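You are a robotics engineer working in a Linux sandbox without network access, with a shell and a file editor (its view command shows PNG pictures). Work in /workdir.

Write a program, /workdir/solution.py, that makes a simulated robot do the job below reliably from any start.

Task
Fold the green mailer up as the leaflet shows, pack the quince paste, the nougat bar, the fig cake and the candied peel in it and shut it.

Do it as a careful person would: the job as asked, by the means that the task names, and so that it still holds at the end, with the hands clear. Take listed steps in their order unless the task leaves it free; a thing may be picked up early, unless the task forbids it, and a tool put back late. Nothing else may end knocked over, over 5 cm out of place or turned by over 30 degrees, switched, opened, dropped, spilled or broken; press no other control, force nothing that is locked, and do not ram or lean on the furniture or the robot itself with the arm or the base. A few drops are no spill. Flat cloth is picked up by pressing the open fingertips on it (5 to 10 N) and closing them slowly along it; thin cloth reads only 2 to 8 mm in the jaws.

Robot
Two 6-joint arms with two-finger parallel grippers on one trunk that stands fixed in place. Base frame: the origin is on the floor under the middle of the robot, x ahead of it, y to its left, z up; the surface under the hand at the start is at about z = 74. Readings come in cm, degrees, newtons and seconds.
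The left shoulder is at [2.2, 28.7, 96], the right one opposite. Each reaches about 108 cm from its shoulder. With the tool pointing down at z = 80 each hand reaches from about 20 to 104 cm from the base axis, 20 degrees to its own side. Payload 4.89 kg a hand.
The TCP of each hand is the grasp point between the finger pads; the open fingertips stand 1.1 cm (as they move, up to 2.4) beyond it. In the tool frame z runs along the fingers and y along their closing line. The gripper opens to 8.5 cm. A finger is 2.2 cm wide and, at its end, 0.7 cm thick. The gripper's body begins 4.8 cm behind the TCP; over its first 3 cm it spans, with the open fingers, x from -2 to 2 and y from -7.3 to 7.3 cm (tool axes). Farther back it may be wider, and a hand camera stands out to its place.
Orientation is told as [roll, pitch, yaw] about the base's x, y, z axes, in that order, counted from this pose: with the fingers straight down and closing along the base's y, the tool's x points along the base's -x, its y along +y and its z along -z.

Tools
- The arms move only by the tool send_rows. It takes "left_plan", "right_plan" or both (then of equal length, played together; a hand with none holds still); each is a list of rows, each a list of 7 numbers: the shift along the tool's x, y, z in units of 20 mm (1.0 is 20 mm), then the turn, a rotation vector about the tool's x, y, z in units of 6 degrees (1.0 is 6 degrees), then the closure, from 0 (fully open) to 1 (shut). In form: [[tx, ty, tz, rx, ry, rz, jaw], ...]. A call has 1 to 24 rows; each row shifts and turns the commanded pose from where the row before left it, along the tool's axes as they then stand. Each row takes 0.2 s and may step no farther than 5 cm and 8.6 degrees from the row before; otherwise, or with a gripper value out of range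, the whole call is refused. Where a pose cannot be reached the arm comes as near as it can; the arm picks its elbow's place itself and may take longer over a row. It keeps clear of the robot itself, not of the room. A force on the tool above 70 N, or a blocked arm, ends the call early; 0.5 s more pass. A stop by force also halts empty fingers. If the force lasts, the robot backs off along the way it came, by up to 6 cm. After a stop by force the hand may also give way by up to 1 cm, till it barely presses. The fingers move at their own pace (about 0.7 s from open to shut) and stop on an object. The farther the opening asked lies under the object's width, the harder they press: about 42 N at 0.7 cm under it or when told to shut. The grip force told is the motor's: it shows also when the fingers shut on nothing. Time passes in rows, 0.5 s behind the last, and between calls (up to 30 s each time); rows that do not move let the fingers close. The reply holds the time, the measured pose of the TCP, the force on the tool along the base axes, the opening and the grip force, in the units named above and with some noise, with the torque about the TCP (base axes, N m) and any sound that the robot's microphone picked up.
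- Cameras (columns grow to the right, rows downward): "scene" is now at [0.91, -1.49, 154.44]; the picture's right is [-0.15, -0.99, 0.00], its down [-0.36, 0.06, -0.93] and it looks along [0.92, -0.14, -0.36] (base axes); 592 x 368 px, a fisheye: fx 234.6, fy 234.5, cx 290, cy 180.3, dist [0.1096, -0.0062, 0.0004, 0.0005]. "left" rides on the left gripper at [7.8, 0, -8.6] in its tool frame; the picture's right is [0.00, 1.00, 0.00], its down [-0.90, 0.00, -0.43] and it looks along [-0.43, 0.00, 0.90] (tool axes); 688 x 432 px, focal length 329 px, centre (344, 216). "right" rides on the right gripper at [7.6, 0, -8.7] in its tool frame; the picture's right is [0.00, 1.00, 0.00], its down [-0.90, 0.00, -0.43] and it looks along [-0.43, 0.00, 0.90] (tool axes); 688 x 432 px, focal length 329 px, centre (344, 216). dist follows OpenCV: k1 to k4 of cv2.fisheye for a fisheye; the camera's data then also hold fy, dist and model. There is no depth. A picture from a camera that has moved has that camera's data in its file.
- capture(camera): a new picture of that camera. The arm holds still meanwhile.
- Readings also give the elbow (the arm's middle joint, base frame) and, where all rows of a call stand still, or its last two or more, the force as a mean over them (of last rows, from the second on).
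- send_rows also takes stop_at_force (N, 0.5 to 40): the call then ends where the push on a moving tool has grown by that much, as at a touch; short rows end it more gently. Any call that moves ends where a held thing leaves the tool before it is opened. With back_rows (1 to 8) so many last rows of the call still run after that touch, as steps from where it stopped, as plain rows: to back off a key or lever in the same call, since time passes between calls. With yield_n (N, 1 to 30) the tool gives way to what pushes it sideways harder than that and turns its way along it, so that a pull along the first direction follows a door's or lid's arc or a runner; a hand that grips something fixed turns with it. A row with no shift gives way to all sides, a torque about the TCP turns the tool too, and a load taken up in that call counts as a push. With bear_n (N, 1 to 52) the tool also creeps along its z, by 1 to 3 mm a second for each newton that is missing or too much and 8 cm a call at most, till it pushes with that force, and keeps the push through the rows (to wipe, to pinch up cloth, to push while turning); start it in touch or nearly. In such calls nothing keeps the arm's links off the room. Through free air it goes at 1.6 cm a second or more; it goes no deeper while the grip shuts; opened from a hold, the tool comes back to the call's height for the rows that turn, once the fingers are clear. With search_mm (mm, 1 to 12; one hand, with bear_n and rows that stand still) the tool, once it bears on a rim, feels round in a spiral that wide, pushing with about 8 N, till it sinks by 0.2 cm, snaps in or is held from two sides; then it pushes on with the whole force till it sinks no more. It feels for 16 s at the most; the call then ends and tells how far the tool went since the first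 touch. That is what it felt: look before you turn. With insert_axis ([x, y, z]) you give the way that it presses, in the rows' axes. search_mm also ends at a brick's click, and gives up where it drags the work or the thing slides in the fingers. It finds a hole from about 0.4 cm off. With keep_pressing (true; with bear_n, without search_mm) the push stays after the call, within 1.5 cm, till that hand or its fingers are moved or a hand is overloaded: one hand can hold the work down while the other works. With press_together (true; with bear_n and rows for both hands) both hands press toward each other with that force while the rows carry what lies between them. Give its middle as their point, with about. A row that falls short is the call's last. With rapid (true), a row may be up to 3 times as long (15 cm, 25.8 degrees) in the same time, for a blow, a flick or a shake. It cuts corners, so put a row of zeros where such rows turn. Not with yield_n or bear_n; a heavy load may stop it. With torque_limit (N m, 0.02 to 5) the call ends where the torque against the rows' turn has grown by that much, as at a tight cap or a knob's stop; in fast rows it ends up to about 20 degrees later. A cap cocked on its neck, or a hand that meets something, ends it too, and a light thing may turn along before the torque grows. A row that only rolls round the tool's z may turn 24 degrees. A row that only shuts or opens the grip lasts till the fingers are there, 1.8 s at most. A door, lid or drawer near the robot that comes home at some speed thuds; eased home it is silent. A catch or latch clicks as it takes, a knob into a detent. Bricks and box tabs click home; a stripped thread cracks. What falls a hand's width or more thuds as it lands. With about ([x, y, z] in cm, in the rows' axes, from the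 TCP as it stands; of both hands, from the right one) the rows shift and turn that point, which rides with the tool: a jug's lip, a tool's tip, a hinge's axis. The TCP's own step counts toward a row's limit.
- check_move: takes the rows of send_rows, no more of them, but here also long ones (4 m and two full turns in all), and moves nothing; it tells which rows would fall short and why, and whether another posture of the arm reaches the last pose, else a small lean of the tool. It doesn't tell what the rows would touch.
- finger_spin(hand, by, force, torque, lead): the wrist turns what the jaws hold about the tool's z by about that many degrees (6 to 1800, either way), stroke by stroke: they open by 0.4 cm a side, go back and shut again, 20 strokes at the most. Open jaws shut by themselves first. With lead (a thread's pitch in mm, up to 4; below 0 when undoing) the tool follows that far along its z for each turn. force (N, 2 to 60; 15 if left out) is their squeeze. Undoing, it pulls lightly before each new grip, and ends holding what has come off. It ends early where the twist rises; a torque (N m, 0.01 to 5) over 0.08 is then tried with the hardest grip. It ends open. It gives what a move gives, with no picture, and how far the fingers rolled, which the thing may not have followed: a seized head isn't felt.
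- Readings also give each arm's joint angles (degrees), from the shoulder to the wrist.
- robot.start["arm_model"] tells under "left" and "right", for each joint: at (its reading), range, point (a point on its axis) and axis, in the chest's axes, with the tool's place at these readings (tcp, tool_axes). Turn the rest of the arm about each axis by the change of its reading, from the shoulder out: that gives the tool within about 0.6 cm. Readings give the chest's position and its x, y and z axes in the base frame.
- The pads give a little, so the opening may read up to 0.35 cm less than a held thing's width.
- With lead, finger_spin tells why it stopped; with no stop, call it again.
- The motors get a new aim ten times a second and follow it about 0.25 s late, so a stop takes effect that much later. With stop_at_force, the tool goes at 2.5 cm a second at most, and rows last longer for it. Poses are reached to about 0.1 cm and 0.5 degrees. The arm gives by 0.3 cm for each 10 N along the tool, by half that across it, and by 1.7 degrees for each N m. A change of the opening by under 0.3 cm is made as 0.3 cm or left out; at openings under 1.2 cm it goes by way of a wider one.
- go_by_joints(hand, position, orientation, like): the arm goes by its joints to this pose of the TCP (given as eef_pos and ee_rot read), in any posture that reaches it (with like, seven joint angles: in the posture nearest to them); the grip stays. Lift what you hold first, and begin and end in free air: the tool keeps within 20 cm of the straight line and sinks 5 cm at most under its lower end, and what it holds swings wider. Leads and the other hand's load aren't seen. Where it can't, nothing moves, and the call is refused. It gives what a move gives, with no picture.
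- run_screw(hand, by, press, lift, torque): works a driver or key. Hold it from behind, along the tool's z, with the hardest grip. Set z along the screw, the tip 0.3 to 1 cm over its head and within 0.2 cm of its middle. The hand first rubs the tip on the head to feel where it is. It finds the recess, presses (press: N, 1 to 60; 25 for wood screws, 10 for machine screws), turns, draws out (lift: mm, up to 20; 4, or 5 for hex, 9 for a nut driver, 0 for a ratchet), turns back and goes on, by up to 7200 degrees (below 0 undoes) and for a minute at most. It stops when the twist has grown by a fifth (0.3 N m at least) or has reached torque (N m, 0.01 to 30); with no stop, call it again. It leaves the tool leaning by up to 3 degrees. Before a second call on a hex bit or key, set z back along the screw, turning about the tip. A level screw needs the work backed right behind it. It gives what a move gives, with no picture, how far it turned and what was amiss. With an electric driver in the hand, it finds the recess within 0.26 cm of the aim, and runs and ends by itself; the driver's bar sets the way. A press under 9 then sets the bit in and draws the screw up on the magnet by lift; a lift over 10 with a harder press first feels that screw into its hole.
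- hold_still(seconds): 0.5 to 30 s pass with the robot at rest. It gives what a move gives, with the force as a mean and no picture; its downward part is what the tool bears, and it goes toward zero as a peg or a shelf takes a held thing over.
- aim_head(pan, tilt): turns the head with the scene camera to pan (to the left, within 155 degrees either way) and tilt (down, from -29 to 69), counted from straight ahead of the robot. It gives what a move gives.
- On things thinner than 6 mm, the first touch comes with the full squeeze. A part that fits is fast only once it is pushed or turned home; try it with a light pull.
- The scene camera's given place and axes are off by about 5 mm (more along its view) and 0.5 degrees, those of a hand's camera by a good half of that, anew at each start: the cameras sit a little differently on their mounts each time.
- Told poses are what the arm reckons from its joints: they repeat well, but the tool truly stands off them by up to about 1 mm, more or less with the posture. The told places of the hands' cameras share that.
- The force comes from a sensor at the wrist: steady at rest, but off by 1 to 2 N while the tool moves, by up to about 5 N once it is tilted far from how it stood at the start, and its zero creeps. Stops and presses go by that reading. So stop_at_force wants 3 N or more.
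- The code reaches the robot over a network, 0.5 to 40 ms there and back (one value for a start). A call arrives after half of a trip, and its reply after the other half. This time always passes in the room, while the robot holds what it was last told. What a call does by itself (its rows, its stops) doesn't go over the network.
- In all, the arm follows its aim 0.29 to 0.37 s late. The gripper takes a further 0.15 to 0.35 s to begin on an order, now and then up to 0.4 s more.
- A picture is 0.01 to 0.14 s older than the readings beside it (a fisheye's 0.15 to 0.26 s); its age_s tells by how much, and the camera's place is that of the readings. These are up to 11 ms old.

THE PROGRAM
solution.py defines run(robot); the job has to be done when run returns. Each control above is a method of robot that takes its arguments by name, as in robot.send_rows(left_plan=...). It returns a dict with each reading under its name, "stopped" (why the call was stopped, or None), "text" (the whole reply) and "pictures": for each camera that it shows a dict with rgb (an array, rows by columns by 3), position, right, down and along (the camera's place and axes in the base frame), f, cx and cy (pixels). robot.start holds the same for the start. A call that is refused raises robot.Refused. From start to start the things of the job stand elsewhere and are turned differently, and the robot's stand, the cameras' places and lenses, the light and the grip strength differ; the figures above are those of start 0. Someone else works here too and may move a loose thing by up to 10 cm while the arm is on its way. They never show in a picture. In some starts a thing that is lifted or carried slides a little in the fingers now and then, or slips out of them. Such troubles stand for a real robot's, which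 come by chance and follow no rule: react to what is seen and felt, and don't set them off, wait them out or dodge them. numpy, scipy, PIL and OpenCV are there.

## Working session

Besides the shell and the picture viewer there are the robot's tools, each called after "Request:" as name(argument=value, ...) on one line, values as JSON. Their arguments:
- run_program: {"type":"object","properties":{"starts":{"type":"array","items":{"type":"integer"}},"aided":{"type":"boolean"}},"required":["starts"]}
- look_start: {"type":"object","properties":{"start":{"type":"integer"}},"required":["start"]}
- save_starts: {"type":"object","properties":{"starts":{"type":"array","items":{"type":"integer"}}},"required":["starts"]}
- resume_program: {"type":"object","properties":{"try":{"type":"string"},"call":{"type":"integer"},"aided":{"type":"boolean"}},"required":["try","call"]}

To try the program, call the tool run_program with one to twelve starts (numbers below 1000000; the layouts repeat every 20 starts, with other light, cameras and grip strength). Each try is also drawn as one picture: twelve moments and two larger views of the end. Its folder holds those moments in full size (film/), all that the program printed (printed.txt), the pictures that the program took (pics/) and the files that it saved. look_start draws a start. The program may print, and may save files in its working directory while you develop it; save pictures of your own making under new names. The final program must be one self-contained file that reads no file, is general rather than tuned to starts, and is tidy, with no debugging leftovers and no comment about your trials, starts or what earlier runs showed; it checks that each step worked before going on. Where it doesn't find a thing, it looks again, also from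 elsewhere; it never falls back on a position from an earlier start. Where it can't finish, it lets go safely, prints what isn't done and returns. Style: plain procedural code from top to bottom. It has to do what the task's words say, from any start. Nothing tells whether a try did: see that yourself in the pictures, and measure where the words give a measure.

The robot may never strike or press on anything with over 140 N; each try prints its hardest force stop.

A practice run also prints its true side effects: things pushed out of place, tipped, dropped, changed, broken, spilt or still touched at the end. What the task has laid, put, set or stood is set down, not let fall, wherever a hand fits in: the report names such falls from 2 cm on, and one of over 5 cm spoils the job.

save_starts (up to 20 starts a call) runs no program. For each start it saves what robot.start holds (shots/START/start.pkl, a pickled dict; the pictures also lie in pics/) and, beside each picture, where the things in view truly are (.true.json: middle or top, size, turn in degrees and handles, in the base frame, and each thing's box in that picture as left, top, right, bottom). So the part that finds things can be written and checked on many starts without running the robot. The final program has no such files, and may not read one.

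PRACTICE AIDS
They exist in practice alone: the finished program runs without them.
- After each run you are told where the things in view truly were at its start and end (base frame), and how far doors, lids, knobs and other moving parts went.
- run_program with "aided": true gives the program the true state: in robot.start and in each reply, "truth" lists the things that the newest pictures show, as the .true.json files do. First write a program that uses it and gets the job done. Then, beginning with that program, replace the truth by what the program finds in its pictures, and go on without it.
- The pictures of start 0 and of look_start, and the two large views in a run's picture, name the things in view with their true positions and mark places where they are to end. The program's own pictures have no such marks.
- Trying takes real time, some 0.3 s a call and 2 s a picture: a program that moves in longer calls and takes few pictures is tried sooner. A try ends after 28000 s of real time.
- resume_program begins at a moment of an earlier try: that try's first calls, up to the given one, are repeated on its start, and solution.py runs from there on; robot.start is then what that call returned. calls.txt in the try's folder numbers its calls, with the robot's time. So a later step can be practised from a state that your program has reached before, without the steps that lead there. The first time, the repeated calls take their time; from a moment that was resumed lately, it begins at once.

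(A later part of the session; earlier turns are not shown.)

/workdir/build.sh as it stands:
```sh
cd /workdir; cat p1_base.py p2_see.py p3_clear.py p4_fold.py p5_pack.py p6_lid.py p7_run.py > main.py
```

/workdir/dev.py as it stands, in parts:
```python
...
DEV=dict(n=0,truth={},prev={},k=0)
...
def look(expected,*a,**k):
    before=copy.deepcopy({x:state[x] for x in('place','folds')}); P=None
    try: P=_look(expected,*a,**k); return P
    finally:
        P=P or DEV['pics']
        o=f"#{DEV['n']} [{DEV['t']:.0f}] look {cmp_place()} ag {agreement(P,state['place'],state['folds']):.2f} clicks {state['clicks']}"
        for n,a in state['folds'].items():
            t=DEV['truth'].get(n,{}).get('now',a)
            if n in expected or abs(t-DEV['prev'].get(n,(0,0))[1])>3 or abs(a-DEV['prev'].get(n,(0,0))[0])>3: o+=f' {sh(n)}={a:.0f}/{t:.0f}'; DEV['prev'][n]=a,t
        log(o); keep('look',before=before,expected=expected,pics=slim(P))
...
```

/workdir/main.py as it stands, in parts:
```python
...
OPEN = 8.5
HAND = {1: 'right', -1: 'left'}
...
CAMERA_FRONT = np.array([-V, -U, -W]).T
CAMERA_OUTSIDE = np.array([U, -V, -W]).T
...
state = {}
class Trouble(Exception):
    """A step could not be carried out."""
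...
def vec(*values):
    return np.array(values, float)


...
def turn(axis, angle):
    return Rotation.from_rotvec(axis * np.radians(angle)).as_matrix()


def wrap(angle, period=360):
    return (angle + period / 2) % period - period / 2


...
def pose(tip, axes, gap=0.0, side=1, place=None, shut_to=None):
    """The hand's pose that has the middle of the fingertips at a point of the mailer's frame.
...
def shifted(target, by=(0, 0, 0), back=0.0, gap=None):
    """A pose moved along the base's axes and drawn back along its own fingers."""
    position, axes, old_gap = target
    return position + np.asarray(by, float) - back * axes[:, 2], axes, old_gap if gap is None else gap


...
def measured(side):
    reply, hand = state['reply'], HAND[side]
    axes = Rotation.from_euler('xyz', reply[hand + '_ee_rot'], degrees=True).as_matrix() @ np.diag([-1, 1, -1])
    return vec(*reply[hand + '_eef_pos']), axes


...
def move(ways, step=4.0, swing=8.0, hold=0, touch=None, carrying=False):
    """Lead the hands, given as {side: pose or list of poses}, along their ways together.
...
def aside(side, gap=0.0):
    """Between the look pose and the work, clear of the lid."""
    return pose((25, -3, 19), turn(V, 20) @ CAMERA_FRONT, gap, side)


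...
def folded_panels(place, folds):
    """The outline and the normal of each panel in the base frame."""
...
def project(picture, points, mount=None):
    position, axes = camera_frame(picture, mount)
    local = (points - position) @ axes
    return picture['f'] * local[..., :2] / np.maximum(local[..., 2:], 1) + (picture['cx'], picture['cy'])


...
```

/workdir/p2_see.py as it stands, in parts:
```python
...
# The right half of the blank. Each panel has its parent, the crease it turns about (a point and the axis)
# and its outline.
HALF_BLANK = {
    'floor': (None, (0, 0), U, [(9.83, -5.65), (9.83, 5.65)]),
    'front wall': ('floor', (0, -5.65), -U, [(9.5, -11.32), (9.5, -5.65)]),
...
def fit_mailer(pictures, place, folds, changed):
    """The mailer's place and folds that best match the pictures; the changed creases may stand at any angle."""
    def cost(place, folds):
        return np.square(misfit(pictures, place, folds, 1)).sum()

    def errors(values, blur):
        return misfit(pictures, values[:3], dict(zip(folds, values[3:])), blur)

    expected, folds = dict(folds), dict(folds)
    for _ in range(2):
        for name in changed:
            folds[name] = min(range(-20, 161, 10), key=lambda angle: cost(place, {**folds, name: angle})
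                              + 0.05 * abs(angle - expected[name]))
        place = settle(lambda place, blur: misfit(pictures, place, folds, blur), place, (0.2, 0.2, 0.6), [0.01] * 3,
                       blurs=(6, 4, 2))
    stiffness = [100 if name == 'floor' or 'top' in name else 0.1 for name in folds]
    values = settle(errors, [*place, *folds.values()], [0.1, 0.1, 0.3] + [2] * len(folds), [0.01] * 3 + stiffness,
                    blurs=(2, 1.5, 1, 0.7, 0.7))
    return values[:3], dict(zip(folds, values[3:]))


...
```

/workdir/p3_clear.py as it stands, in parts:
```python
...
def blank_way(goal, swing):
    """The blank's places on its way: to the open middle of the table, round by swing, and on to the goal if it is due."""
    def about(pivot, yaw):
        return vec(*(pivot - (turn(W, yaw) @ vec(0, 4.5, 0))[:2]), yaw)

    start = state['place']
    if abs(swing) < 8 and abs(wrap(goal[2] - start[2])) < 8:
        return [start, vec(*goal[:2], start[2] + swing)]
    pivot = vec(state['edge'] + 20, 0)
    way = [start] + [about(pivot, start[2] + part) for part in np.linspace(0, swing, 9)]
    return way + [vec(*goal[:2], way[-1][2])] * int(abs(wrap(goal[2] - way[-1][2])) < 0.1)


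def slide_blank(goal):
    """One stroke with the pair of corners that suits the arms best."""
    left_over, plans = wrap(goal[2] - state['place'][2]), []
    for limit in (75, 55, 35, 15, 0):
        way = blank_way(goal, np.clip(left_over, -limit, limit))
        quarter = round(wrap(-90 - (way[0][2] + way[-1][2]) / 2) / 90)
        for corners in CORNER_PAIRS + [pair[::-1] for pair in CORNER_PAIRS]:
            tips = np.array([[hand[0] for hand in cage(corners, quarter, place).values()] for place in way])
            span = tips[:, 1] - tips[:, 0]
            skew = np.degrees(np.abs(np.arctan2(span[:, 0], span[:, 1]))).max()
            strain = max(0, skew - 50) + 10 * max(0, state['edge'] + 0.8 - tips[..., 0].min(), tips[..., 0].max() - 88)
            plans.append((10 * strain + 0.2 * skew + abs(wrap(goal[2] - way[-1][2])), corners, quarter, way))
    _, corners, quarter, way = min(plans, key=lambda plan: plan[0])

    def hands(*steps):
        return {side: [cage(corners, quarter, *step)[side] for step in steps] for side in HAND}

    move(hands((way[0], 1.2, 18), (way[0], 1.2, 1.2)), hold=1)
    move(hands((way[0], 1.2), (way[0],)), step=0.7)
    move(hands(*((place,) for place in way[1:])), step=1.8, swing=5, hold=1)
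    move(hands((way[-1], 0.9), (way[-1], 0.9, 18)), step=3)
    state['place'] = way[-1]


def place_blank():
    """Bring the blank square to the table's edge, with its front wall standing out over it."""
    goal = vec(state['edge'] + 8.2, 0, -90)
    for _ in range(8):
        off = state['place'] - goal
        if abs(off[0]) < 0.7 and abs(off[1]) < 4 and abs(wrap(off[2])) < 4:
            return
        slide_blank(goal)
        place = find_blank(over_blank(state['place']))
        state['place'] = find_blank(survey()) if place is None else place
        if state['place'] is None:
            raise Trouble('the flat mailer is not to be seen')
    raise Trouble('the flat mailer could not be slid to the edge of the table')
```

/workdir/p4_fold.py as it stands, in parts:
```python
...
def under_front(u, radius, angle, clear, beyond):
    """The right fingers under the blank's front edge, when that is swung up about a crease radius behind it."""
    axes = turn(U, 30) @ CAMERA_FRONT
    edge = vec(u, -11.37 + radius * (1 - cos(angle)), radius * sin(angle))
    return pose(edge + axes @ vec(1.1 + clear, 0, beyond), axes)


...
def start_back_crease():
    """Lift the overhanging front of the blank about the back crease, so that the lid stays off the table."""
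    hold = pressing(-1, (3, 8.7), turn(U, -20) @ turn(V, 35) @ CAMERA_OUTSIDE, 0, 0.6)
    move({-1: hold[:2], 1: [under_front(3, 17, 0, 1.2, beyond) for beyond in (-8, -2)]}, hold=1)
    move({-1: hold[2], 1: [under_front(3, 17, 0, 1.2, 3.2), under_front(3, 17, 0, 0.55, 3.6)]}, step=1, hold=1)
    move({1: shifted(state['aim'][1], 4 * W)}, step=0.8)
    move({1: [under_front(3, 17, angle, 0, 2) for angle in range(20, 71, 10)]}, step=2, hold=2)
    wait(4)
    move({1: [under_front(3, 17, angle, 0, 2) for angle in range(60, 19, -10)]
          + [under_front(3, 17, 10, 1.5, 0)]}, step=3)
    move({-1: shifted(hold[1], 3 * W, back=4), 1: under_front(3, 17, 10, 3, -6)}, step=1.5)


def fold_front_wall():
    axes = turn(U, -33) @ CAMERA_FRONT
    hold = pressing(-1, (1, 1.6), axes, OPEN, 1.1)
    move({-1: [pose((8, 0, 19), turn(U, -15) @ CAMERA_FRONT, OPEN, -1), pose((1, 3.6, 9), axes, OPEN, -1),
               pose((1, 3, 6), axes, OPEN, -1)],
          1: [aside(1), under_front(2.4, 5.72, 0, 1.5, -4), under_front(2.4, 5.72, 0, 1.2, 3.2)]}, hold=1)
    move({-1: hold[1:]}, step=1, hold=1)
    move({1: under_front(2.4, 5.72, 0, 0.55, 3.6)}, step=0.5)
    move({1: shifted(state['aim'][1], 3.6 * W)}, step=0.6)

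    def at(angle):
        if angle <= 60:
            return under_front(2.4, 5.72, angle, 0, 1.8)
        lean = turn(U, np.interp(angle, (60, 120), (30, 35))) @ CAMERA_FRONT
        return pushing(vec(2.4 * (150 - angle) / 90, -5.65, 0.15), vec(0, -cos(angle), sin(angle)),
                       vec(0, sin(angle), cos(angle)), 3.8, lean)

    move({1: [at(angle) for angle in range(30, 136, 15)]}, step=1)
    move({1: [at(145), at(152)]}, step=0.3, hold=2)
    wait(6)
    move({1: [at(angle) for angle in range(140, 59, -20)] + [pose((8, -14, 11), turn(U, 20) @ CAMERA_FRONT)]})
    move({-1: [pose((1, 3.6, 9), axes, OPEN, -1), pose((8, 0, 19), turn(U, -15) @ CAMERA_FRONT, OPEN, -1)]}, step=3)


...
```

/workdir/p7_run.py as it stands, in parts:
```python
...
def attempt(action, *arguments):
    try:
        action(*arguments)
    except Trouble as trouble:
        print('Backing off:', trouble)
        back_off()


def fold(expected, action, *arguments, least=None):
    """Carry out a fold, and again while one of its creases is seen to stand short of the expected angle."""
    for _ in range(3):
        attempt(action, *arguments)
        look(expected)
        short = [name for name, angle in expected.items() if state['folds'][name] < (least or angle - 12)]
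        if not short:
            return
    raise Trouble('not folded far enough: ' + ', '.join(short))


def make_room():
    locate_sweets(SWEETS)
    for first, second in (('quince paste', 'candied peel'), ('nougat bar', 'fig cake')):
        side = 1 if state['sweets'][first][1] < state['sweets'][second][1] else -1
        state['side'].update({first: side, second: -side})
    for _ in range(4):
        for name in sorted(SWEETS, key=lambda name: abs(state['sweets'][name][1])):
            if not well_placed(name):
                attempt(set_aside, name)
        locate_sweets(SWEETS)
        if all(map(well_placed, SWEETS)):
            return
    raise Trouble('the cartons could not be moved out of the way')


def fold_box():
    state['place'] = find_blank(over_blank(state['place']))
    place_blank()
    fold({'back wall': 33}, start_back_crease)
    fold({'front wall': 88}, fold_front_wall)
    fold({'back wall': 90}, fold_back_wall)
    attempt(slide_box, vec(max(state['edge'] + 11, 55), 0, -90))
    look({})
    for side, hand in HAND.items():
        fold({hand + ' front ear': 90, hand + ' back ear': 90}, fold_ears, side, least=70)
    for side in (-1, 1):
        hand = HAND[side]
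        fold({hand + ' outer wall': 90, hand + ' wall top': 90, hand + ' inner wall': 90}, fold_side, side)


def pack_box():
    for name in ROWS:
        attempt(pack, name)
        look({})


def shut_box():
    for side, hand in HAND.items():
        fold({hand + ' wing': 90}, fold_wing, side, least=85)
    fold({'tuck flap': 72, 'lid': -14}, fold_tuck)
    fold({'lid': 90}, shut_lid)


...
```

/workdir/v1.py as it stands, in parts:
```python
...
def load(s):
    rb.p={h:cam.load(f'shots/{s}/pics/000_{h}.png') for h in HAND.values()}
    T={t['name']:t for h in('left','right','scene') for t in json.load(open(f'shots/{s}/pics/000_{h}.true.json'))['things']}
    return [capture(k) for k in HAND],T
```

View /workdir/runs/041_start2/film.png

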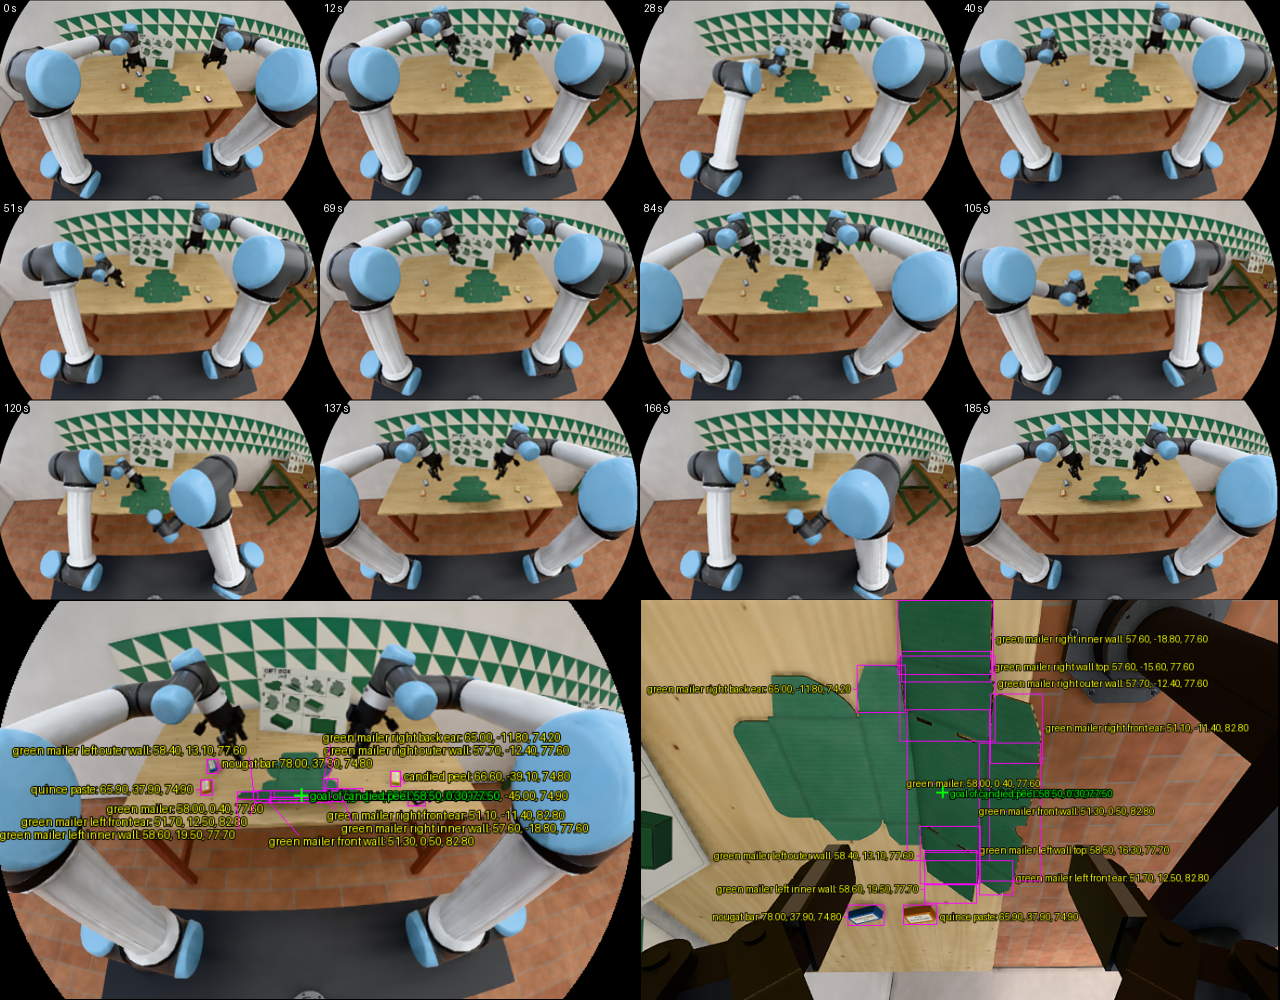

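```bash
cd /workdir && cat > ed.py <<'E'
def sub(f,a,b,n=1):
    s=open(f).read(); assert s.count(a)>=1,(f,a); assert n==0 or s.count(a)==n,(f,a,s.count(a)); open(f,'w').write(s.replace(a,b))
def between(f,a,b,new):
    s=open(f).read(); i=s.index(a); j=s.index(b,i) if b else len(s); open(f,'w').write(s[:i]+new+s[j:])
E
python3 - <<'E'
from ed import *
sub('p2_see.py',"'floor': (None, (0, 0), U,","'floor': (None, (0, 5.65), -U,")
sub('p2_see.py',"# and its outline.","# and its outline. The floor's own angle is its tilt when the half-folded blank rocks back onto its lid.")
sub('p2_see.py',"100 if name == 'floor' or 'top' in name else 0.1","100 if name == 'floor' and name not in changed or 'top' in name else 0.1")
sub('p3_clear.py',"* int(abs(wrap(goal[2] - way[-1][2])) < 0.1)","* int(abs(wrap(goal[2] - way[-1][2])) < 3)")
sub('p3_clear.py',"state['edge'] + 0.8 - tips","state['edge'] + 0.3 - tips")
sub('p3_clear.py',"goal = vec(state['edge'] + 8.2, 0, -90)","goal = vec(state['edge'] + 7.5, 0, -90)")
sub('p3_clear.py',"if abs(off[0]) < 0.7 and","if -0.6 < off[0] < 1.1 and")
sub('p4_fold.py',"""    move({-1: shifted(hold[1], 3 * W, back=4), 1: under_front(3, 17, 10, 3, -6)}, step=1.5)
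""","""    move({-1: shifted(hold[1], 6 * W)}, step=2)
""")
sub('p4_fold.py',"""    move({-1: [pose((8, 0, 19), turn(U, -15) @ CAMERA_FRONT, OPEN, -1), pose((1, 3.6, 9), axes, OPEN, -1),
               pose((1, 3, 6), axes, OPEN, -1)],
          1: [aside(1), under_front(2.4, 5.72, 0, 1.5, -4), under_front(2.4, 5.72, 0, 1.2, 3.2)]}, hold=1)
""","""    move({-1: pose((12, 4, 19), turn(U, -15) @ CAMERA_OUTSIDE, 0, -1), 1: pose((12, -17, 15), turn(U, 20) @ CAMERA_FRONT)})
    if state['folds']['back wall'] < 15:
        start_back_crease()
    move({-1: [pose((1, 3.6, 10), axes, OPEN, -1), pose((1, 3, 6), axes, OPEN, -1)],
          1: [under_front(2.4, 5.72, 0, 1.5, -3), under_front(2.4, 5.72, 0, 1.2, 3.2)]}, hold=1)
""")
between('p7_run.py','def fold(expected','def make_room','''def fold(creases, action, *arguments):
    """Carry out a fold, and again while a crease stands short. creases tells each one's usual and least angle."""
    for _ in range(3):
        attempt(action, *arguments)
        look({name: usual for name, (usual, _) in creases.items()})
        short = [name for name, (_, least) in creases.items() if state['folds'][name] < least]
        if not short:
            return
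    raise Trouble('not folded far enough: ' + ', '.join(short))


''')
between('p7_run.py',"    fold({'back wall': 33}","def pack_box",'''    fold({'floor': (0, -20), 'back wall': (33, 10), 'front wall': (88, 78)}, fold_front_wall)
    fold({'floor': (0, -20), 'back wall': (90, 80)}, fold_back_wall)
    attempt(slide_box, vec(max(state['edge'] + 11, 55), 0, -90))
    look({})
    for side, hand in HAND.items():
        fold({hand + ' front ear': (90, 70), hand + ' back ear': (90, 70)}, fold_ears, side)
    for side in (-1, 1):
        fold({f'{HAND[side]} {part}': (90, 78) for part in ('wall top', 'outer wall', 'inner wall')}, fold_side, side)


''')
between('p7_run.py',"        fold({hand + ' wing'","def run",'''        fold({hand + ' wing': (90, 84)}, fold_wing, side)
    fold({'lid': (-14, -40), 'tuck flap': (72, 62)}, fold_tuck)
    fold({'lid': (90, 85)}, shut_lid)


''')
sub('dev.py',"t=DEV['truth'].get(n,{}).get('now',a)","t=DEV['truth'].get(n.replace('wing','lid wing'),{}).get('now',a)")
E
sh build.sh; python3 d2.py "exec(open('d3.txt').read())" 2 | head -8; python3 -c "
import pickle;print(list(pickle.load(open('/workdir/runs/041_start2/s0100_look.pkl','rb'))['truth']))"
```

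```text
101 ['floor', 'back wall', 'front wall'] gap=2.5(cam-block) lim=26.4(r2) sing=52.4(l) tab=2.6(lcam)
     fold_back_wall 669 Bl=0.8(finger)
134 ['floor', 'back wall'] gap=12.3(finger-block) lim=31.4(r2) sing=45.0(r) tab=2.9(lcam)
     grip_front 690 Bl=2.1(finger)
146 [] gap=20.5(block-finger) lim=42.9(l2) sing=48.4(r) tab=8.9(lcam)
     grip_front 690 Bl=2.1(finger)
     fold_ears 720 Br=0.4(body)
186 ['right front ear', 'right back ear'] gap=9.0(finger-finger) lim=27.7(r2) sing=45.0(r) tab=4.1(rbody)
['green mailer', 'quince paste', 'inside', 'nougat bar', 'fig cake', 'candied peel', 'right front ear', 'right inner wall', 'right wall top', 'right outer wall', 'front wall', 'left inner wall', 'left front ear', 'right back ear', 'right lid wing', 'back wall', 'left wall top', 'left outer wall', 'left back ear', 'left lid wing', 'lid', 'tuck flap', 'leaflet']
```

Request:
run_program(starts=[2], aided=true)

```text
start 2: the program ran to its end; ended at 612 s after 283 calls; force stops 0; side effects: none; picture: runs/042_start2/film.png
truly, at the start (base frame, cm): green mailer middle [66.0, -10.1, 74.1], turned -91.0 degrees; quince paste middle [71.8, 21.7, 74.9], turned 14.0 degrees; green mailer inside top [66.4, -10.1, 74.3], turned -91.0 degrees; nougat bar middle [87.4, 9.5, 74.8], turned -157.0 degrees; fig cake middle [55.8, -45.0, 74.9], turned -163.0 degrees; candied peel middle [66.6, -39.1, 74.8], turned -16.0 degrees; green mailer left inner wall middle [66.3, 9.1, 74.1], turned to 0.0 degrees (shut 90.0, open 0.0); green mailer left wall top middle [66.3, 5.9, 74.1], turned to 0.0 degrees (shut 90.0, open 0.0); green mailer left outer wall middle [66.2, 2.7, 74.1], turned to -0.0 degrees (shut 90.0, open 0.0); green mailer left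 front ear middle [57.8, 2.0, 74.1], turned to -0.0 degrees (shut 90.0, open 0.0); green mailer left back ear middle [74.6, 1.8, 74.1], turned to 0.0 degrees (shut 90.0, open 0.0); green mailer front wall middle [57.5, -9.9, 74.1], turned to 0.0 degrees (shut 90.0, open 0.0); green mailer left lid wing middle [83.2, 0.5, 74.1], turned to 0.0 degrees (shut 90.0, open 0.0); green mailer back wall middle [74.6, -10.2, 74.1], turned to -0.0 degrees (shut 90.0, open 0.0); green mailer right inner wall middle [65.8, -29.2, 74.1], turned to 0.0 degrees (shut 90.0, open 0.0); green mailer right wall top middle [65.8, -26.0, 74.1], turned to 0.0 degrees (shut 90.0, open 0.0)
truly, at the end (base frame, cm): green mailer middle [58.8, 0.3, 74.1], turned -90.0 degrees; quince paste middle [61.2, 4.4, 75.2], turned 89.0 degrees; green mailer inside top [59.2, 0.3, 74.3], turned -90.0 degrees; nougat bar middle [56.8, 4.4, 75.1], turned -91.0 degrees; fig cake middle [56.5, -3.6, 75.2], turned 90.0 degrees; candied peel middle [66.6, -39.1, 74.8], turned -16.0 degrees; green mailer right lid wing middle [64.0, -10.5, 85.5], turned to 0.3 degrees (shut 90.0, open 0.0); green mailer left lid wing middle [64.0, 11.1, 85.5], turned to 0.0 degrees (shut 90.0, open 0.0); green mailer tuck flap middle [63.2, 0.3, 93.4], turned to 0.8 degrees (shut 90.0, open 0.0); green mailer right wall top middle [58.8, -9.2, 79.9], turned to 90.6 degrees (shut 90.0, open 0.0); green mailer left wall top middle [58.9, 9.8, 80.0], turned to 86.3 degrees (shut 90.0, open 0.0); green mailer lid middle [64.0, 0.3, 85.4], turned to 6.4 degrees (shut 90.0, open 0.0); green mailer right outer wall middle [58.8, -9.5, 77.1], turned to 89.5 degrees (shut 90.0, open 0.0); green mailer left outer wall middle [58.9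, 10.2, 77.1], turned to 89.5 degrees (shut 90.0, open 0.0); green mailer right inner wall middle [58.8, -8.8, 77.1], turned to 88.7 degrees (shut 90.0, open 0.0); green mailer left inner wall middle [58.9, 9.5, 77.1], turned to 93.0 degrees (shut 90.0, open 0.0)
truly, parts that move: green mailer left inner wall turns from 90 (shut) to 0 (open) degrees: 0 at the start, 0 to 110.6 on the way, 93 at the end; green mailer left wall top turns from 90 (shut) to 0 (open) degrees: 0 at the start, -0.7 to 98.4 on the way, 86.3 at the end; green mailer left outer wall turns from 90 (shut) to 0 (open) degrees: -0 at the start, -0 to 90.4 on the way, 89.5 at the end; green mailer left front ear turns from 90 (shut) to 0 (open) degrees: -0 at the start, -22.9 to 147.3 on the way, 89.5 at the end; green mailer left back ear turns from 90 (shut) to 0 (open) degrees: 0 at the start, -54.7 to 146.5 on the way, 89.5 at the end; green mailer front wall turns from 90 (shut) to 0 (open) degrees: 0 at the start, -0.2 to 144.6 on the way, 90 at the end; green mailer left lid wing turns from 90 (shut) to 0 (open) degrees: 0 at the start, 0 to 0.1 on the way, 0 at the end; green mailer back wall turns from 90 (shut) to 0 (open) degrees: -0 at the start, -0 to 155.2 on the way, 89.3 at the end
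```

```bash
cd /workdir; cat runs/042_start2/log.txt | cut -c1-260 | tail -n +8
```

```text
#53 slide_blank 55.6 0.0 -90.0
#56 [84] place_blank place 56.5 0.4 -93.7 err -0.11 0.10 0.3
#76 [136] look place 56.7 0.3 -93.3 err -0.05 0.03 -0.3 ag 0.98 clicks 0 F=1/1 FW=84/0 BW=33/-0 TF=3/-0 RFE=-10/-10 LFE=-10/-10
#89 [174] look place 56.0 0.3 -95.0 err -0.12 -0.14 -0.0 ag 0.95 clicks 0 F=-1/-1 FW=78/0 BW=94/-0 lid=6/8 TF=-2/1 RBE=10/-26 LBE=-13/-26 LW=9/0
#98 [190] look place 59.1 0.2 -90.0 err -0.09 0.09 0.0 ag 0.96 clicks 0 FW=86/0 BW=85/-0 lid=13/7 RBE=-1/-26 LBE=-24/-26 LW=2/0
#115 [238] look place 59.1 0.2 -90.0 err -0.01 0.04 -0.0 ag 0.96 clicks 0 lid=9/7 RFE=14/87 RBE=91/86 LBE=-27/-26
#128 [272] look place 59.1 0.3 -90.1 err -0.10 0.09 -0.1 ag 0.97 clicks 0 RFE=90/89 RBE=89/86
#145 [321] look place 59.1 0.3 -90.0 err -0.03 0.07 0.0 ag 0.96 clicks 0 LFE=90/87 LBE=90/85 LIW=-4/0
#175 [382] look place 59.1 0.5 -90.1 err -0.05 0.27 -0.1 ag 0.96 clicks 0 LOW=53/51 LWT=120/57 LIW=79/61
  !! #185 roll_side_wall:768<fold_side:786<fold_box:977 stopped in row 2 (left hand): the held thing left the tool; the commanded pose is now the measured one
  !! #195 roll_side_wall:776<fold_side:786<fold_box:977 heard: click, click
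#201 [433] look place 58.9 0.2 -90.1 err -0.07 -0.07 -0.1 ag 0.96 clicks 2 FW=92/0 LOW=88/90 LWT=90/86 LIW=90/93
  !! #217 roll_side_wall:771<fold_side:786<fold_box:977 stopped in row 5 (right hand): the held thing left the tool; the commanded pose is now the measured one
  !! #226 roll_side_wall:776<fold_side:786<fold_box:977 heard: click, click
#232 [495] look place 58.8 0.4 -90.2 err -0.02 0.13 -0.2 ag 0.94 clicks 4 ROW=90/90 RWT=90/91 RIW=90/89
#235 sweets q:66 38 14(-0.1 -0.2 0)
#244 pack quince paste
#247 [528] look place 58.8 0.4 -90.2 err 0.00 0.09 -0.2 ag 0.87 clicks 4 FW=91/90 BW=86/89 RBE=89/90
#250 sweets n:78 38 24(-0.1 0.0 1)
#259 pack nougat bar
#262 [560] look place 58.8 0.4 -90.2 err 0.02 0.12 -0.2 ag 0.80 clicks 4
#265 sweets f:56 -45 18(-0.2 0.1 1)
#274 pack fig cake
#283 [612] look place 58.8 0.4 -90.2 err -0.00 0.09 -0.2 ag 0.73 clicks 4 LBE=90/90
Traceback (most recent call last):
  File "dev.py", line 74, in run
  File "main.py", line 1000, in run
  File "main.py", line 983, in pack_box
  File "dev.py", line 42, in look
  File "main.py", line 446, in look
<run_path>.Trouble: the mailer is not to be seen as it should be
```

```bash
cd /workdir && cat > v2.py <<'E'
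exec(open('main.py').read())
import pickle,glob,time,sys
from PIL import Image
np.set_printoptions(precision=2,suppress=True,linewidth=200)
def sh(n): return ''.join(w[0] for w in n.split()).upper() if n!='lid' else n
class R:
    def capture(s,camera): return dict(pictures={camera:s.p[camera]})
def load(f):
    d=pickle.load(open(f,'rb')); state.update(d['state']); state['robot']=rb=R()
    rb.p={HAND[p['side']]:p for p in d['pics']}; d['P']=[capture(s) for s in HAND]; return d
def overlay(P,place,folds):
    out=[]
    for p in P[::-1]:
        a=(p['rgb']*(.7+.3*p['free'][...,None])).astype(np.uint8).copy()
        for o,n in folded_panels(place,folds): cv2.polylines(a,[np.round(project(p,o)*16).astype(np.int32)],True,(255,0,255),1,cv2.LINE_AA,4)
        out.append(a[::-1,::-1])
    return np.hstack(out)
E
cat > t.py <<'E'
exec(open('v2.py').read())
im=[]
for n in (89,115,283):
    d=load(f'runs/042_start2/s{n:04d}_look.pkl'); im.append(overlay(d['P'],state['place'],state['folds']))
Image.fromarray(np.vstack(im)).save('pics/a.png')
E
python3 t.py; sed -n '/^#146/,/^#173/p' runs/042_start2/trace.txt | sed 's/<fold_side:[0-9]*//; s/<fold_box:[0-9]*//' | cut -c1-170
```

```text
#146 [324] grip_front:690 |l -16.0 -0.8 27.0 F -1 -0 -1 g8.53/0 |r 5.3 -5.6 7.0 F 1 1 0 g4.00/0
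#147 [327] grip_front:691 |l -16.0 -0.8 27.0 F -1 -0 -0 g8.53/0 |r 3.7 -5.6 2.9 F 0 0 1 g4.00/0
#148 [329] set_jaws:171<grip_front:693 |l -16.0 -0.8 27.0 F -1 -0 -0 g8.53/0 |r 3.6 -5.6 2.7 F 1 1 0 g0.29/21
#149 [334] raise_side_wall:734 |l -27.2 0.2 3.0 F -1 -1 0 g0.00/21 |r 3.6 -5.6 2.7 F 0 1 0 g0.29/22
#150 [336] raise_side_wall:735 |l -27.2 0.2 3.1 F -1 -1 0 g0.00/21 |r 4.4 -5.6 4.1 F -0 1 1 g0.29/21
#151 [337] raise_side_wall:736 |l -19.9 0.2 1.2 F -1 -1 0 g0.00/22 |r 4.4 -5.6 4.1 F -0 1 1 g0.29/21
#152 [339] raise_side_wall:737 |l -19.9 0.1 1.1 F -2 -1 -0 g0.00/21 |r 3.7 -5.6 2.7 F 1 1 1 g0.29/21
#153 [342] raise_side_wall:738 |l -10.6 0.1 10.1 F -2 -1 0 g0.00/21 |r 3.6 -5.6 2.7 F 1 -0 0 g0.29/21
#154 [344] raise_side_wall:739 |l -23.1 0.2 5.0 F -1 -1 0 g0.00/21 |r 3.6 -5.6 2.7 F 1 0 0 g0.29/21
#155 [346] roll_side_wall:763 |l -22.1 0.2 4.5 F -1 -1 0 g5.51/0 |r 3.6 -5.6 2.7 F 1 0 0 g0.29/20
#156 [348] roll_side_wall:764 |l -11.1 0.2 7.6 F -3 -0 -0 g5.48/0 |r 3.6 -5.6 2.7 F 1 0 1 g0.29/21
#157 [350] roll_side_wall:765 |l -8.2 0.1 4.7 F -1 -1 2 g5.57/1 |r 3.6 -5.6 2.7 F 1 1 -1 g0.29/21
#158 [352] roll_side_wall:767 |l -8.3 0.2 4.0 F -0 1 2 g4.67/1 |r 3.6 -5.6 2.7 F 0 0 -0 g0.29/21
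#159 [353] roll_side_wall:767 |l -8.5 0.2 3.4 F 1 0 3 g3.51/2 |r 3.6 -5.6 2.7 F -1 -0 1 g0.29/21
#160 [356] roll_side_wall:768 |l -8.4 0.2 1.2 F 2 0 1 g3.28/0 |r 3.6 -5.6 2.7 F -1 0 -1 g0.29/21
#161 [358] roll_side_wall:771 |l -8.7 0.1 1.4 F 3 -0 -1 g2.81/0 |r 3.6 -5.6 2.7 F -2 1 0 g0.32/21
#162 [359] roll_side_wall:771 |l -8.9 0.2 1.8 F 5 -0 -2 g2.52/4 |r 3.5 -5.6 2.8 F -4 1 1 g0.32/21
#163 [361] roll_side_wall:771 |l -9.2 0.1 2.2 F 5 0 -4 g2.09/7 |r 3.4 -5.6 2.9 F -4 0 3 g0.32/22
#164 [363] roll_side_wall:771 |l -9.4 0.1 2.5 F 5 0 -4 g1.57/6 |r 3.5 -5.6 2.9 F -3 0 4 g0.32/21
#165 [364] roll_side_wall:771 |l -9.5 0.2 2.8 F 5 0 -5 g1.28/5 |r 3.4 -5.5 3.0 F -3 0 6 g0.32/21
#166 [366] set_jaws:171<roll_side_wall:772 |l -9.7 0.1 2.8 F 4 1 -6 g0.96/25 |r 3.5 -5.5 3.0 F -3 1 6 g0.32/21
#167 [368] roll_side_wall:773 |l -9.1 0.1 3.0 F 3 1 -1 g2.09/1 |r 3.6 -5.6 2.8 F -1 1 4 g0.32/21
#168 [370] roll_side_wall:774 |l -9.6 0.2 7.0 F 1 0 -1 g0.00/21 |r 3.6 -5.6 2.8 F -0 1 4 g0.29/21
#169 [373] roll_side_wall:776 |l -9.4 0.2 6.1 F 1 -5 24 g0.00/16 |r 3.6 -5.6 2.7 F 0 2 -1 g0.29/21
#170 [375] roll_side_wall:777 |l -25.0 -2.8 19.0 F -1 -1 -0 g0.00/21 |r 3.6 -5.6 2.7 F 0 0 0 g0.29/22
#171 [377] set_jaws:171<let_go:699 |l -25.0 -2.8 19.0 F -0 -1 -1 g0.00/21 |r 3.6 -5.6 2.8 F -0 0 -0 g3.39/0
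#172 [378] let_go:700 |l -25.0 -2.8 19.0 F -0 -1 -1 g0.00/20 |r 8.1 -5.6 13.9 F 0 0 -0 g3.39/0
#173 [382] take_pictures:393<look:434 |l -16.0 -0.9 27.0 F -1 -1 -0 g8.53/0 |r 16.0 -1.0 27.0 F 0 0 0 g8.53/0
```

View /workdir/pics/a.png

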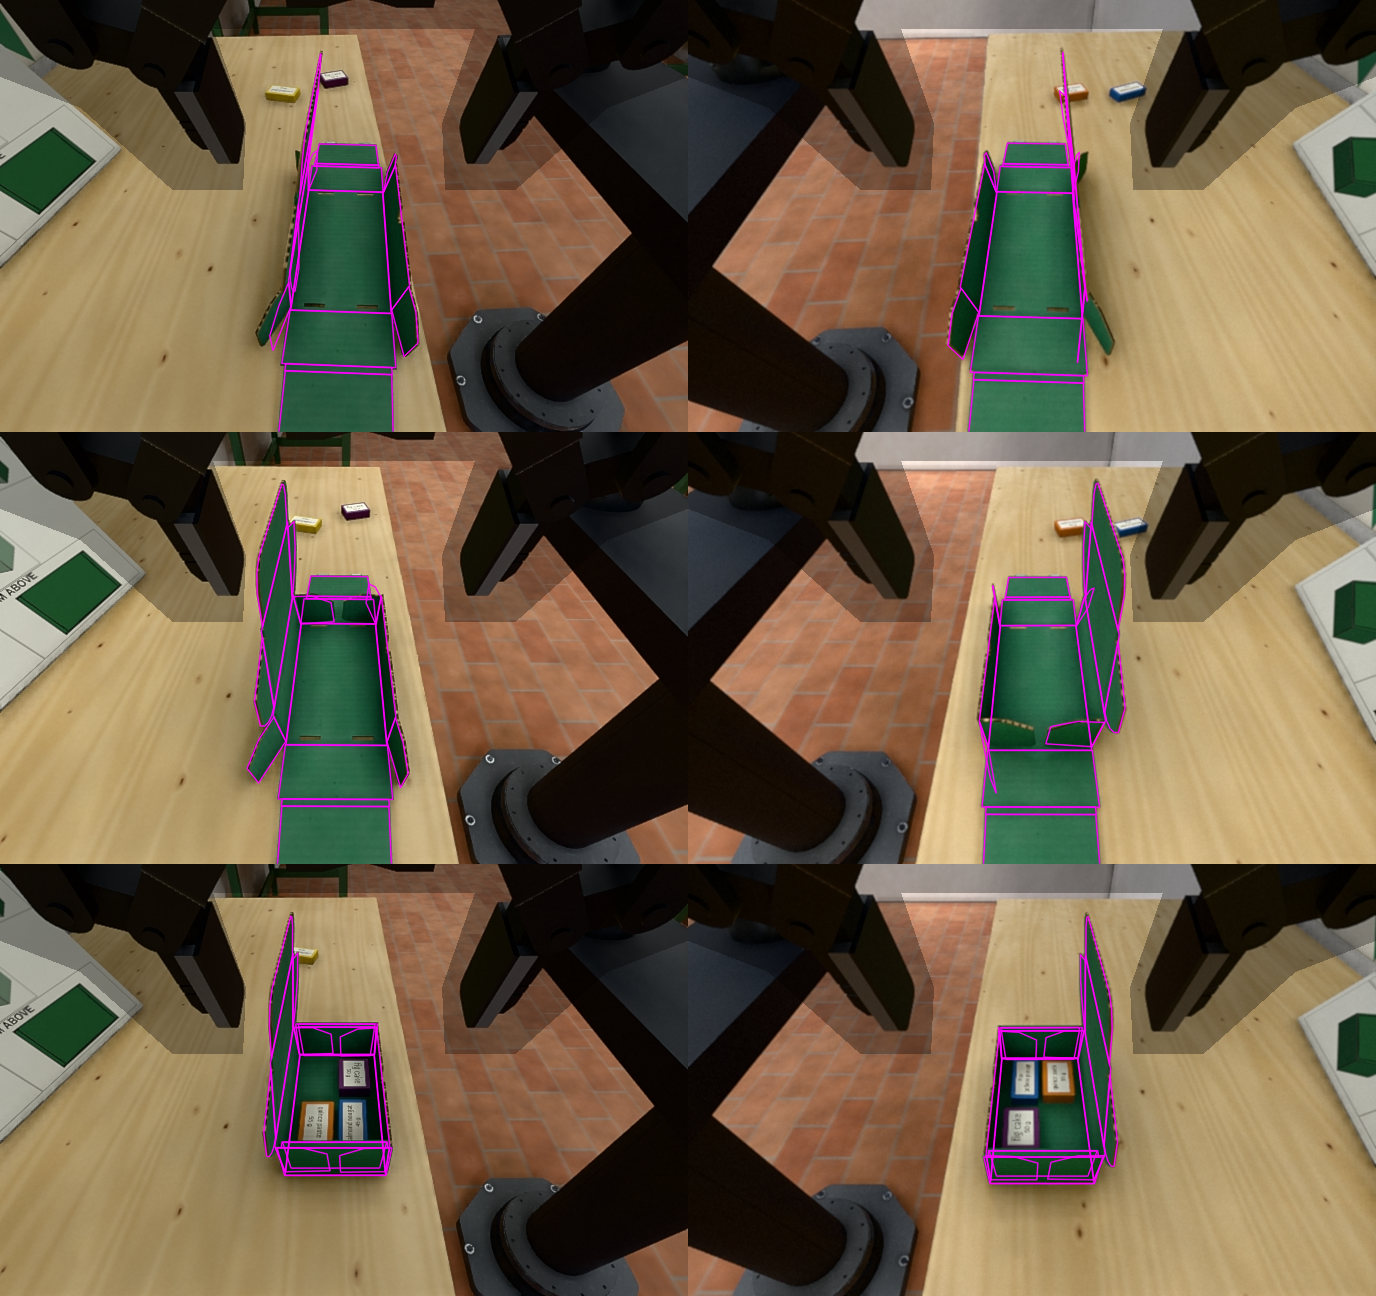

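```bash
cd /workdir && grep -E "roll_side" runs/042_start2/trace.txt | sed 's/<fold_side:[0-9]*//; s/<fold_box:[0-9]*//; s/roll_side_wall//' | tail -n +17| cut -c1-120; grep -n "" main.py | sed -n 760,778p | cut -c1-60 | head -0
```

```text
#180 [396] :763 |l -22.1 0.2 4.5 F -1 -1 0 g5.48/0 |r 3.6 -5.7 2.7 F 0 1 0 g0.29/21
#181 [398] :764 |l -11.1 0.2 7.5 F -1 -2 -0 g5.48/0 |r 3.6 -5.7 2.7 F 0 1 -0 g0.29/21
#182 [400] :765 |l -8.2 0.3 4.6 F -2 -1 0 g5.57/1 |r 3.6 -5.7 2.7 F 2 0 -0 g0.29/22
#183 [401] :767 |l -8.3 0.2 3.9 F -1 -1 0 g4.64/1 |r 3.6 -5.6 2.7 F 1 0 0 g0.29/21
#184 [403] :767 |l -8.4 0.2 3.7 F 6 -1 8 g3.65/6 |r 3.5 -5.6 2.7 F -3 1 0 g0.29/21
#185 [404] :768 |l -8.4 0.2 3.4 F 1 0 -1 g3.25/3 |r 3.5 -5.6 2.7 F -1 1 0 g0.29/21 stopped in row 2 (left hand): the hel
#186 [407] :768 |l -8.2 0.0 1.3 F 1 0 0 g3.45/0 |r 3.5 -5.7 2.7 F -1 1 0 g0.29/21
#187 [408] :771 |l -8.5 0.0 1.5 F 2 -0 -1 g2.84/0 |r 3.5 -5.7 2.8 F -0 1 1 g0.29/21
#188 [410] :771 |l -8.8 0.0 1.9 F 2 0 -1 g2.12/1 |r 3.5 -5.7 2.7 F -1 1 0 g0.29/21
#189 [412] :771 |l -9.0 0.1 2.3 F 2 0 -1 g1.77/0 |r 3.5 -5.7 2.7 F -1 1 0 g0.29/21
#190 [414] :771 |l -9.2 0.0 2.7 F 4 0 -3 g1.48/4 |r 3.4 -5.7 2.9 F -2 0 3 g0.32/22
#191 [415] :771 |l -9.4 -0.0 2.9 F 4 0 -3 g1.19/4 |r 3.4 -5.7 2.9 F -4 1 3 g0.32/21
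#192 [418] set_jaws:171<:772 |l -9.4 -0.0 2.9 F 3 0 -5 g0.96/25 |r 3.5 -5.7 2.9 F -2 0 3 g0.32/21
#193 [419] :773 |l -8.9 -0.0 3.0 F 1 0 -1 g2.03/0 |r 3.5 -5.7 2.8 F -0 1 0 g0.29/21
#194 [421] :774 |l -9.4 0.1 7.0 F 1 -0 -0 g0.00/18 |r 3.5 -5.7 2.8 F -0 0 0 g0.29/22
#195 [424] :776 |l -9.3 0.1 6.1 F 2 -5 22 g0.00/16 |r 3.5 -5.7 2.7 F -1 2 0 g0.29/21 heard: click, click
#196 [426] :777 |l -25.0 -2.9 19.0 F -1 -1 -1 g0.00/18 |r 3.5 -5.7 2.8 F 0 1 -0 g0.29/21
#211 [458] :763 |l -3.5 -5.7 2.8 F -1 -1 1 g0.29/21 |r 22.1 -0.1 4.5 F 0 1 0 g5.51/0
#212 [460] :764 |l -3.5 -5.7 2.8 F -2 -1 2 g0.29/21 |r 11.1 -0.1 7.6 F 2 1 0 g5.51/0
#213 [462] :765 |l -3.5 -5.7 2.8 F -3 -2 3 g0.32/21 |r 8.1 -0.1 4.8 F 2 -0 3 g5.57/1
#214 [464] :767 |l -3.5 -5.7 2.8 F -1 -1 2 g0.29/21 |r 8.1 -0.1 4.0 F 0 1 2 g4.44/1
#215 [465] :767 |l -3.5 -5.7 2.8 F -1 -2 2 g0.29/22 |r 8.4 -0.1 3.5 F -0 1 4 g3.51/1
#216 [468] :768 |l -3.5 -5.7 2.8 F -0 -2 3 g0.29/21 |r 8.3 -0.1 1.3 F -1 -0 2 g3.25/1
#217 [470] :771 |l -3.5 -5.7 2.8 F 1 -1 2 g0.29/21 |r 8.6 -0.0 1.6 F -0 0 0 g2.84/0 stopped in row 5 (right hand): the h
#218 [470] :771 |l -3.4 -5.7 2.8 F 0 -1 1 g0.29/21 |r 8.6 -0.0 1.5 F -0 1 1 g2.87/1
#219 [472] :771 |l -3.4 -5.7 2.9 F 1 -1 2 g0.29/21 |r 8.7 -0.0 1.8 F -1 0 -3 g2.49/5
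#220 [475] :771 |l -3.4 -5.6 3.0 F 2 -1 4 g0.32/21 |r 9.0 -0.0 2.3 F -1 -0 -3 g2.12/7
#221 [476] :771 |l -3.4 -5.6 3.1 F 1 -1 5 g0.32/21 |r 9.3 -0.1 2.6 F -2 0 -4 g1.65/8
#222 [478] :771 |l -3.5 -5.6 3.1 F 1 -2 6 g0.32/21 |r 9.4 -0.1 2.9 F -1 -0 -4 g1.25/5
#223 [480] set_jaws:171<:772 |l -3.5 -5.6 3.1 F 1 -1 6 g0.32/21 |r 9.5 -0.0 2.8 F -1 -0 -6 g0.96/25
#224 [481] :773 |l -3.5 -5.6 2.9 F -0 0 5 g0.32/22 |r 8.9 -0.0 3.0 F 0 0 0 g1.97/0
#225 [484] :774 |l -3.5 -5.7 2.9 F -0 0 4 g0.29/21 |r 9.4 -0.0 7.0 F 0 0 1 g0.00/21
#226 [486] :776 |l -3.6 -5.7 2.8 F 0 1 -1 g0.29/21 |r 9.3 0.0 6.2 F 0 -5 27 g0.00/16 heard: click, click
#227 [488] :777 |l -3.5 -5.7 2.8 F -1 -1 0 g0.29/21 |r 25.0 -3.0 19.0 F 0 1 -0 g0.00/20
```

```bash
cd /workdir && cat > t.py <<'E'
exec(open('v2.py').read())
for f in sorted(glob.glob('runs/042_start2/s*.pkl')+glob.glob('runs/041_start7/s*.pkl')):
    if 'look' not in f and 'make_room' not in f and 'place_bl' not in f: continue
    d=pickle.load(open(f,'rb')); state.update(d['state']); o=f[5:]
    for s in HAND:
        p,R=measured(s); o+=f" | {p-state['aim'][s][0]} {np.degrees(Rotation.from_matrix(R@state['aim'][s][1].T).as_rotvec())}"
    print(o)
print(state['reply']['right_eef_pos'],state['reply']['right_ee_rot'])
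E
python3 t.py
```

```text
041_start7/s0012_make_room.pkl | [ 0.06 -0.    0.04] [-0.2   0.2  -0.17] | [ 0.07  0.1  -0.02] [0.1 0.  0.1]
041_start7/s0038_place_blank.pkl | [0.07 0.05 0.12] [ 0. -0. -0.] | [ 0.11  0.07 -0.  ] [-0.1  0.   0. ]
041_start7/s0070_look.pkl | [ 0.09 -0.07 -0.02] [-0.11 -0.19  0.11] | [ 0.16 -0.03 -0.13] [ 0.3  -0.01  0.07]
041_start7/s0080_look.pkl | [ 0.2  -0.1  -0.16] [-0.2   0.01 -0.06] | [ 0.22  0.01 -0.14] [ 0.2  -0.01  0.14]
041_start7/s0090_look.pkl | [ 0.21 -0.08 -0.15] [-0.1   0.    0.36] | [ 0.15 -0.02 -0.19] [0.1  0.19 0.2 ]
042_start2/s0012_make_room.pkl | [-0.01 -0.06  0.01] [-0.2 -0.   0.1] | [0.02 0.03 0.01] [-0.   -0.3  -0.15]
042_start2/s0049_place_blank.pkl | [ 0.02 -0.06 -0.  ] [-0.2  0.  -0.2] | [0.09 0.11 0.02] [0.1  0.1  0.18]
042_start2/s0076_look.pkl | [ 0.11 -0.04 -0.08] [-0.31 -0.08  0.15] | [ 0.08  0.08 -0.12] [ 0.18 -0.3   0.27]
042_start2/s0089_look.pkl | [ 0.11 -0.13 -0.11] [-0.21 -0.18 -0.02] | [ 0.11  0.07 -0.09] [ 0.1  -0.01  0.14]
042_start2/s0098_look.pkl | [ 0.08 -0.1  -0.11] [-0.2  -0.1   0.07] | [ 0.1   0.07 -0.04] [0.3  0.1  0.07]
042_start2/s0115_look.pkl | [ 0.12 -0.04 -0.05] [-0.    0.1   0.12] | [ 0.08  0.05 -0.08] [0.1  0.1  0.06]
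042_start2/s0128_look.pkl | [ 0.12 -0.   -0.04] [-0.1  -0.1   0.19] | [ 0.08  0.08 -0.08] [ 0.4  -0.19 -0.02]
042_start2/s0145_look.pkl | [ 0.11  0.02 -0.01] [-0.4  -0.1  -0.05] | [ 0.11 -0.02 -0.05] [ 0.4  -0.19 -0.16]
042_start2/s0175_look.pkl | [ 0.03  0.01 -0.  ] [-0.2  -0.1  -0.24] | [ 0.11  0.02 -0.01] [ 0.5  -0.1  -0.28]
042_start2/s0201_look.pkl | [-0.08 -0.06 -0.  ] [-0.1   0.   -0.19] | [ 0.07 -0.01 -0.03] [-0.1   0.   -0.19]
042_start2/s0232_look.pkl | [ 0.01  0.04 -0.01] [-0.   -0.1  -0.14] | [-0.02 -0.    0.02] [ 0.1  -0.1  -0.08]
042_start2/s0247_look.pkl | [-0.04  0.08  0.04] [-0.   -0.1  -0.12] | [-0.04  0.09 -0.05] [ 0.1  -0.   -0.09]
042_start2/s0262_look.pkl | [-0.06  0.1   0.03] [-0.   -0.1  -0.13] | [-0.16  0.12 -0.07] [ 0.3  -0.29 -0.22]
042_start2/s0283_look.pkl | [-0.08  0.06  0.02] [-0.1   0.1   0.16] | [-0.17  0.12 -0.07] [ 0.3  -0.19 -0.21]
[57.65, -15.85, 102.07] [0.1, -16.9, 89.9]
```

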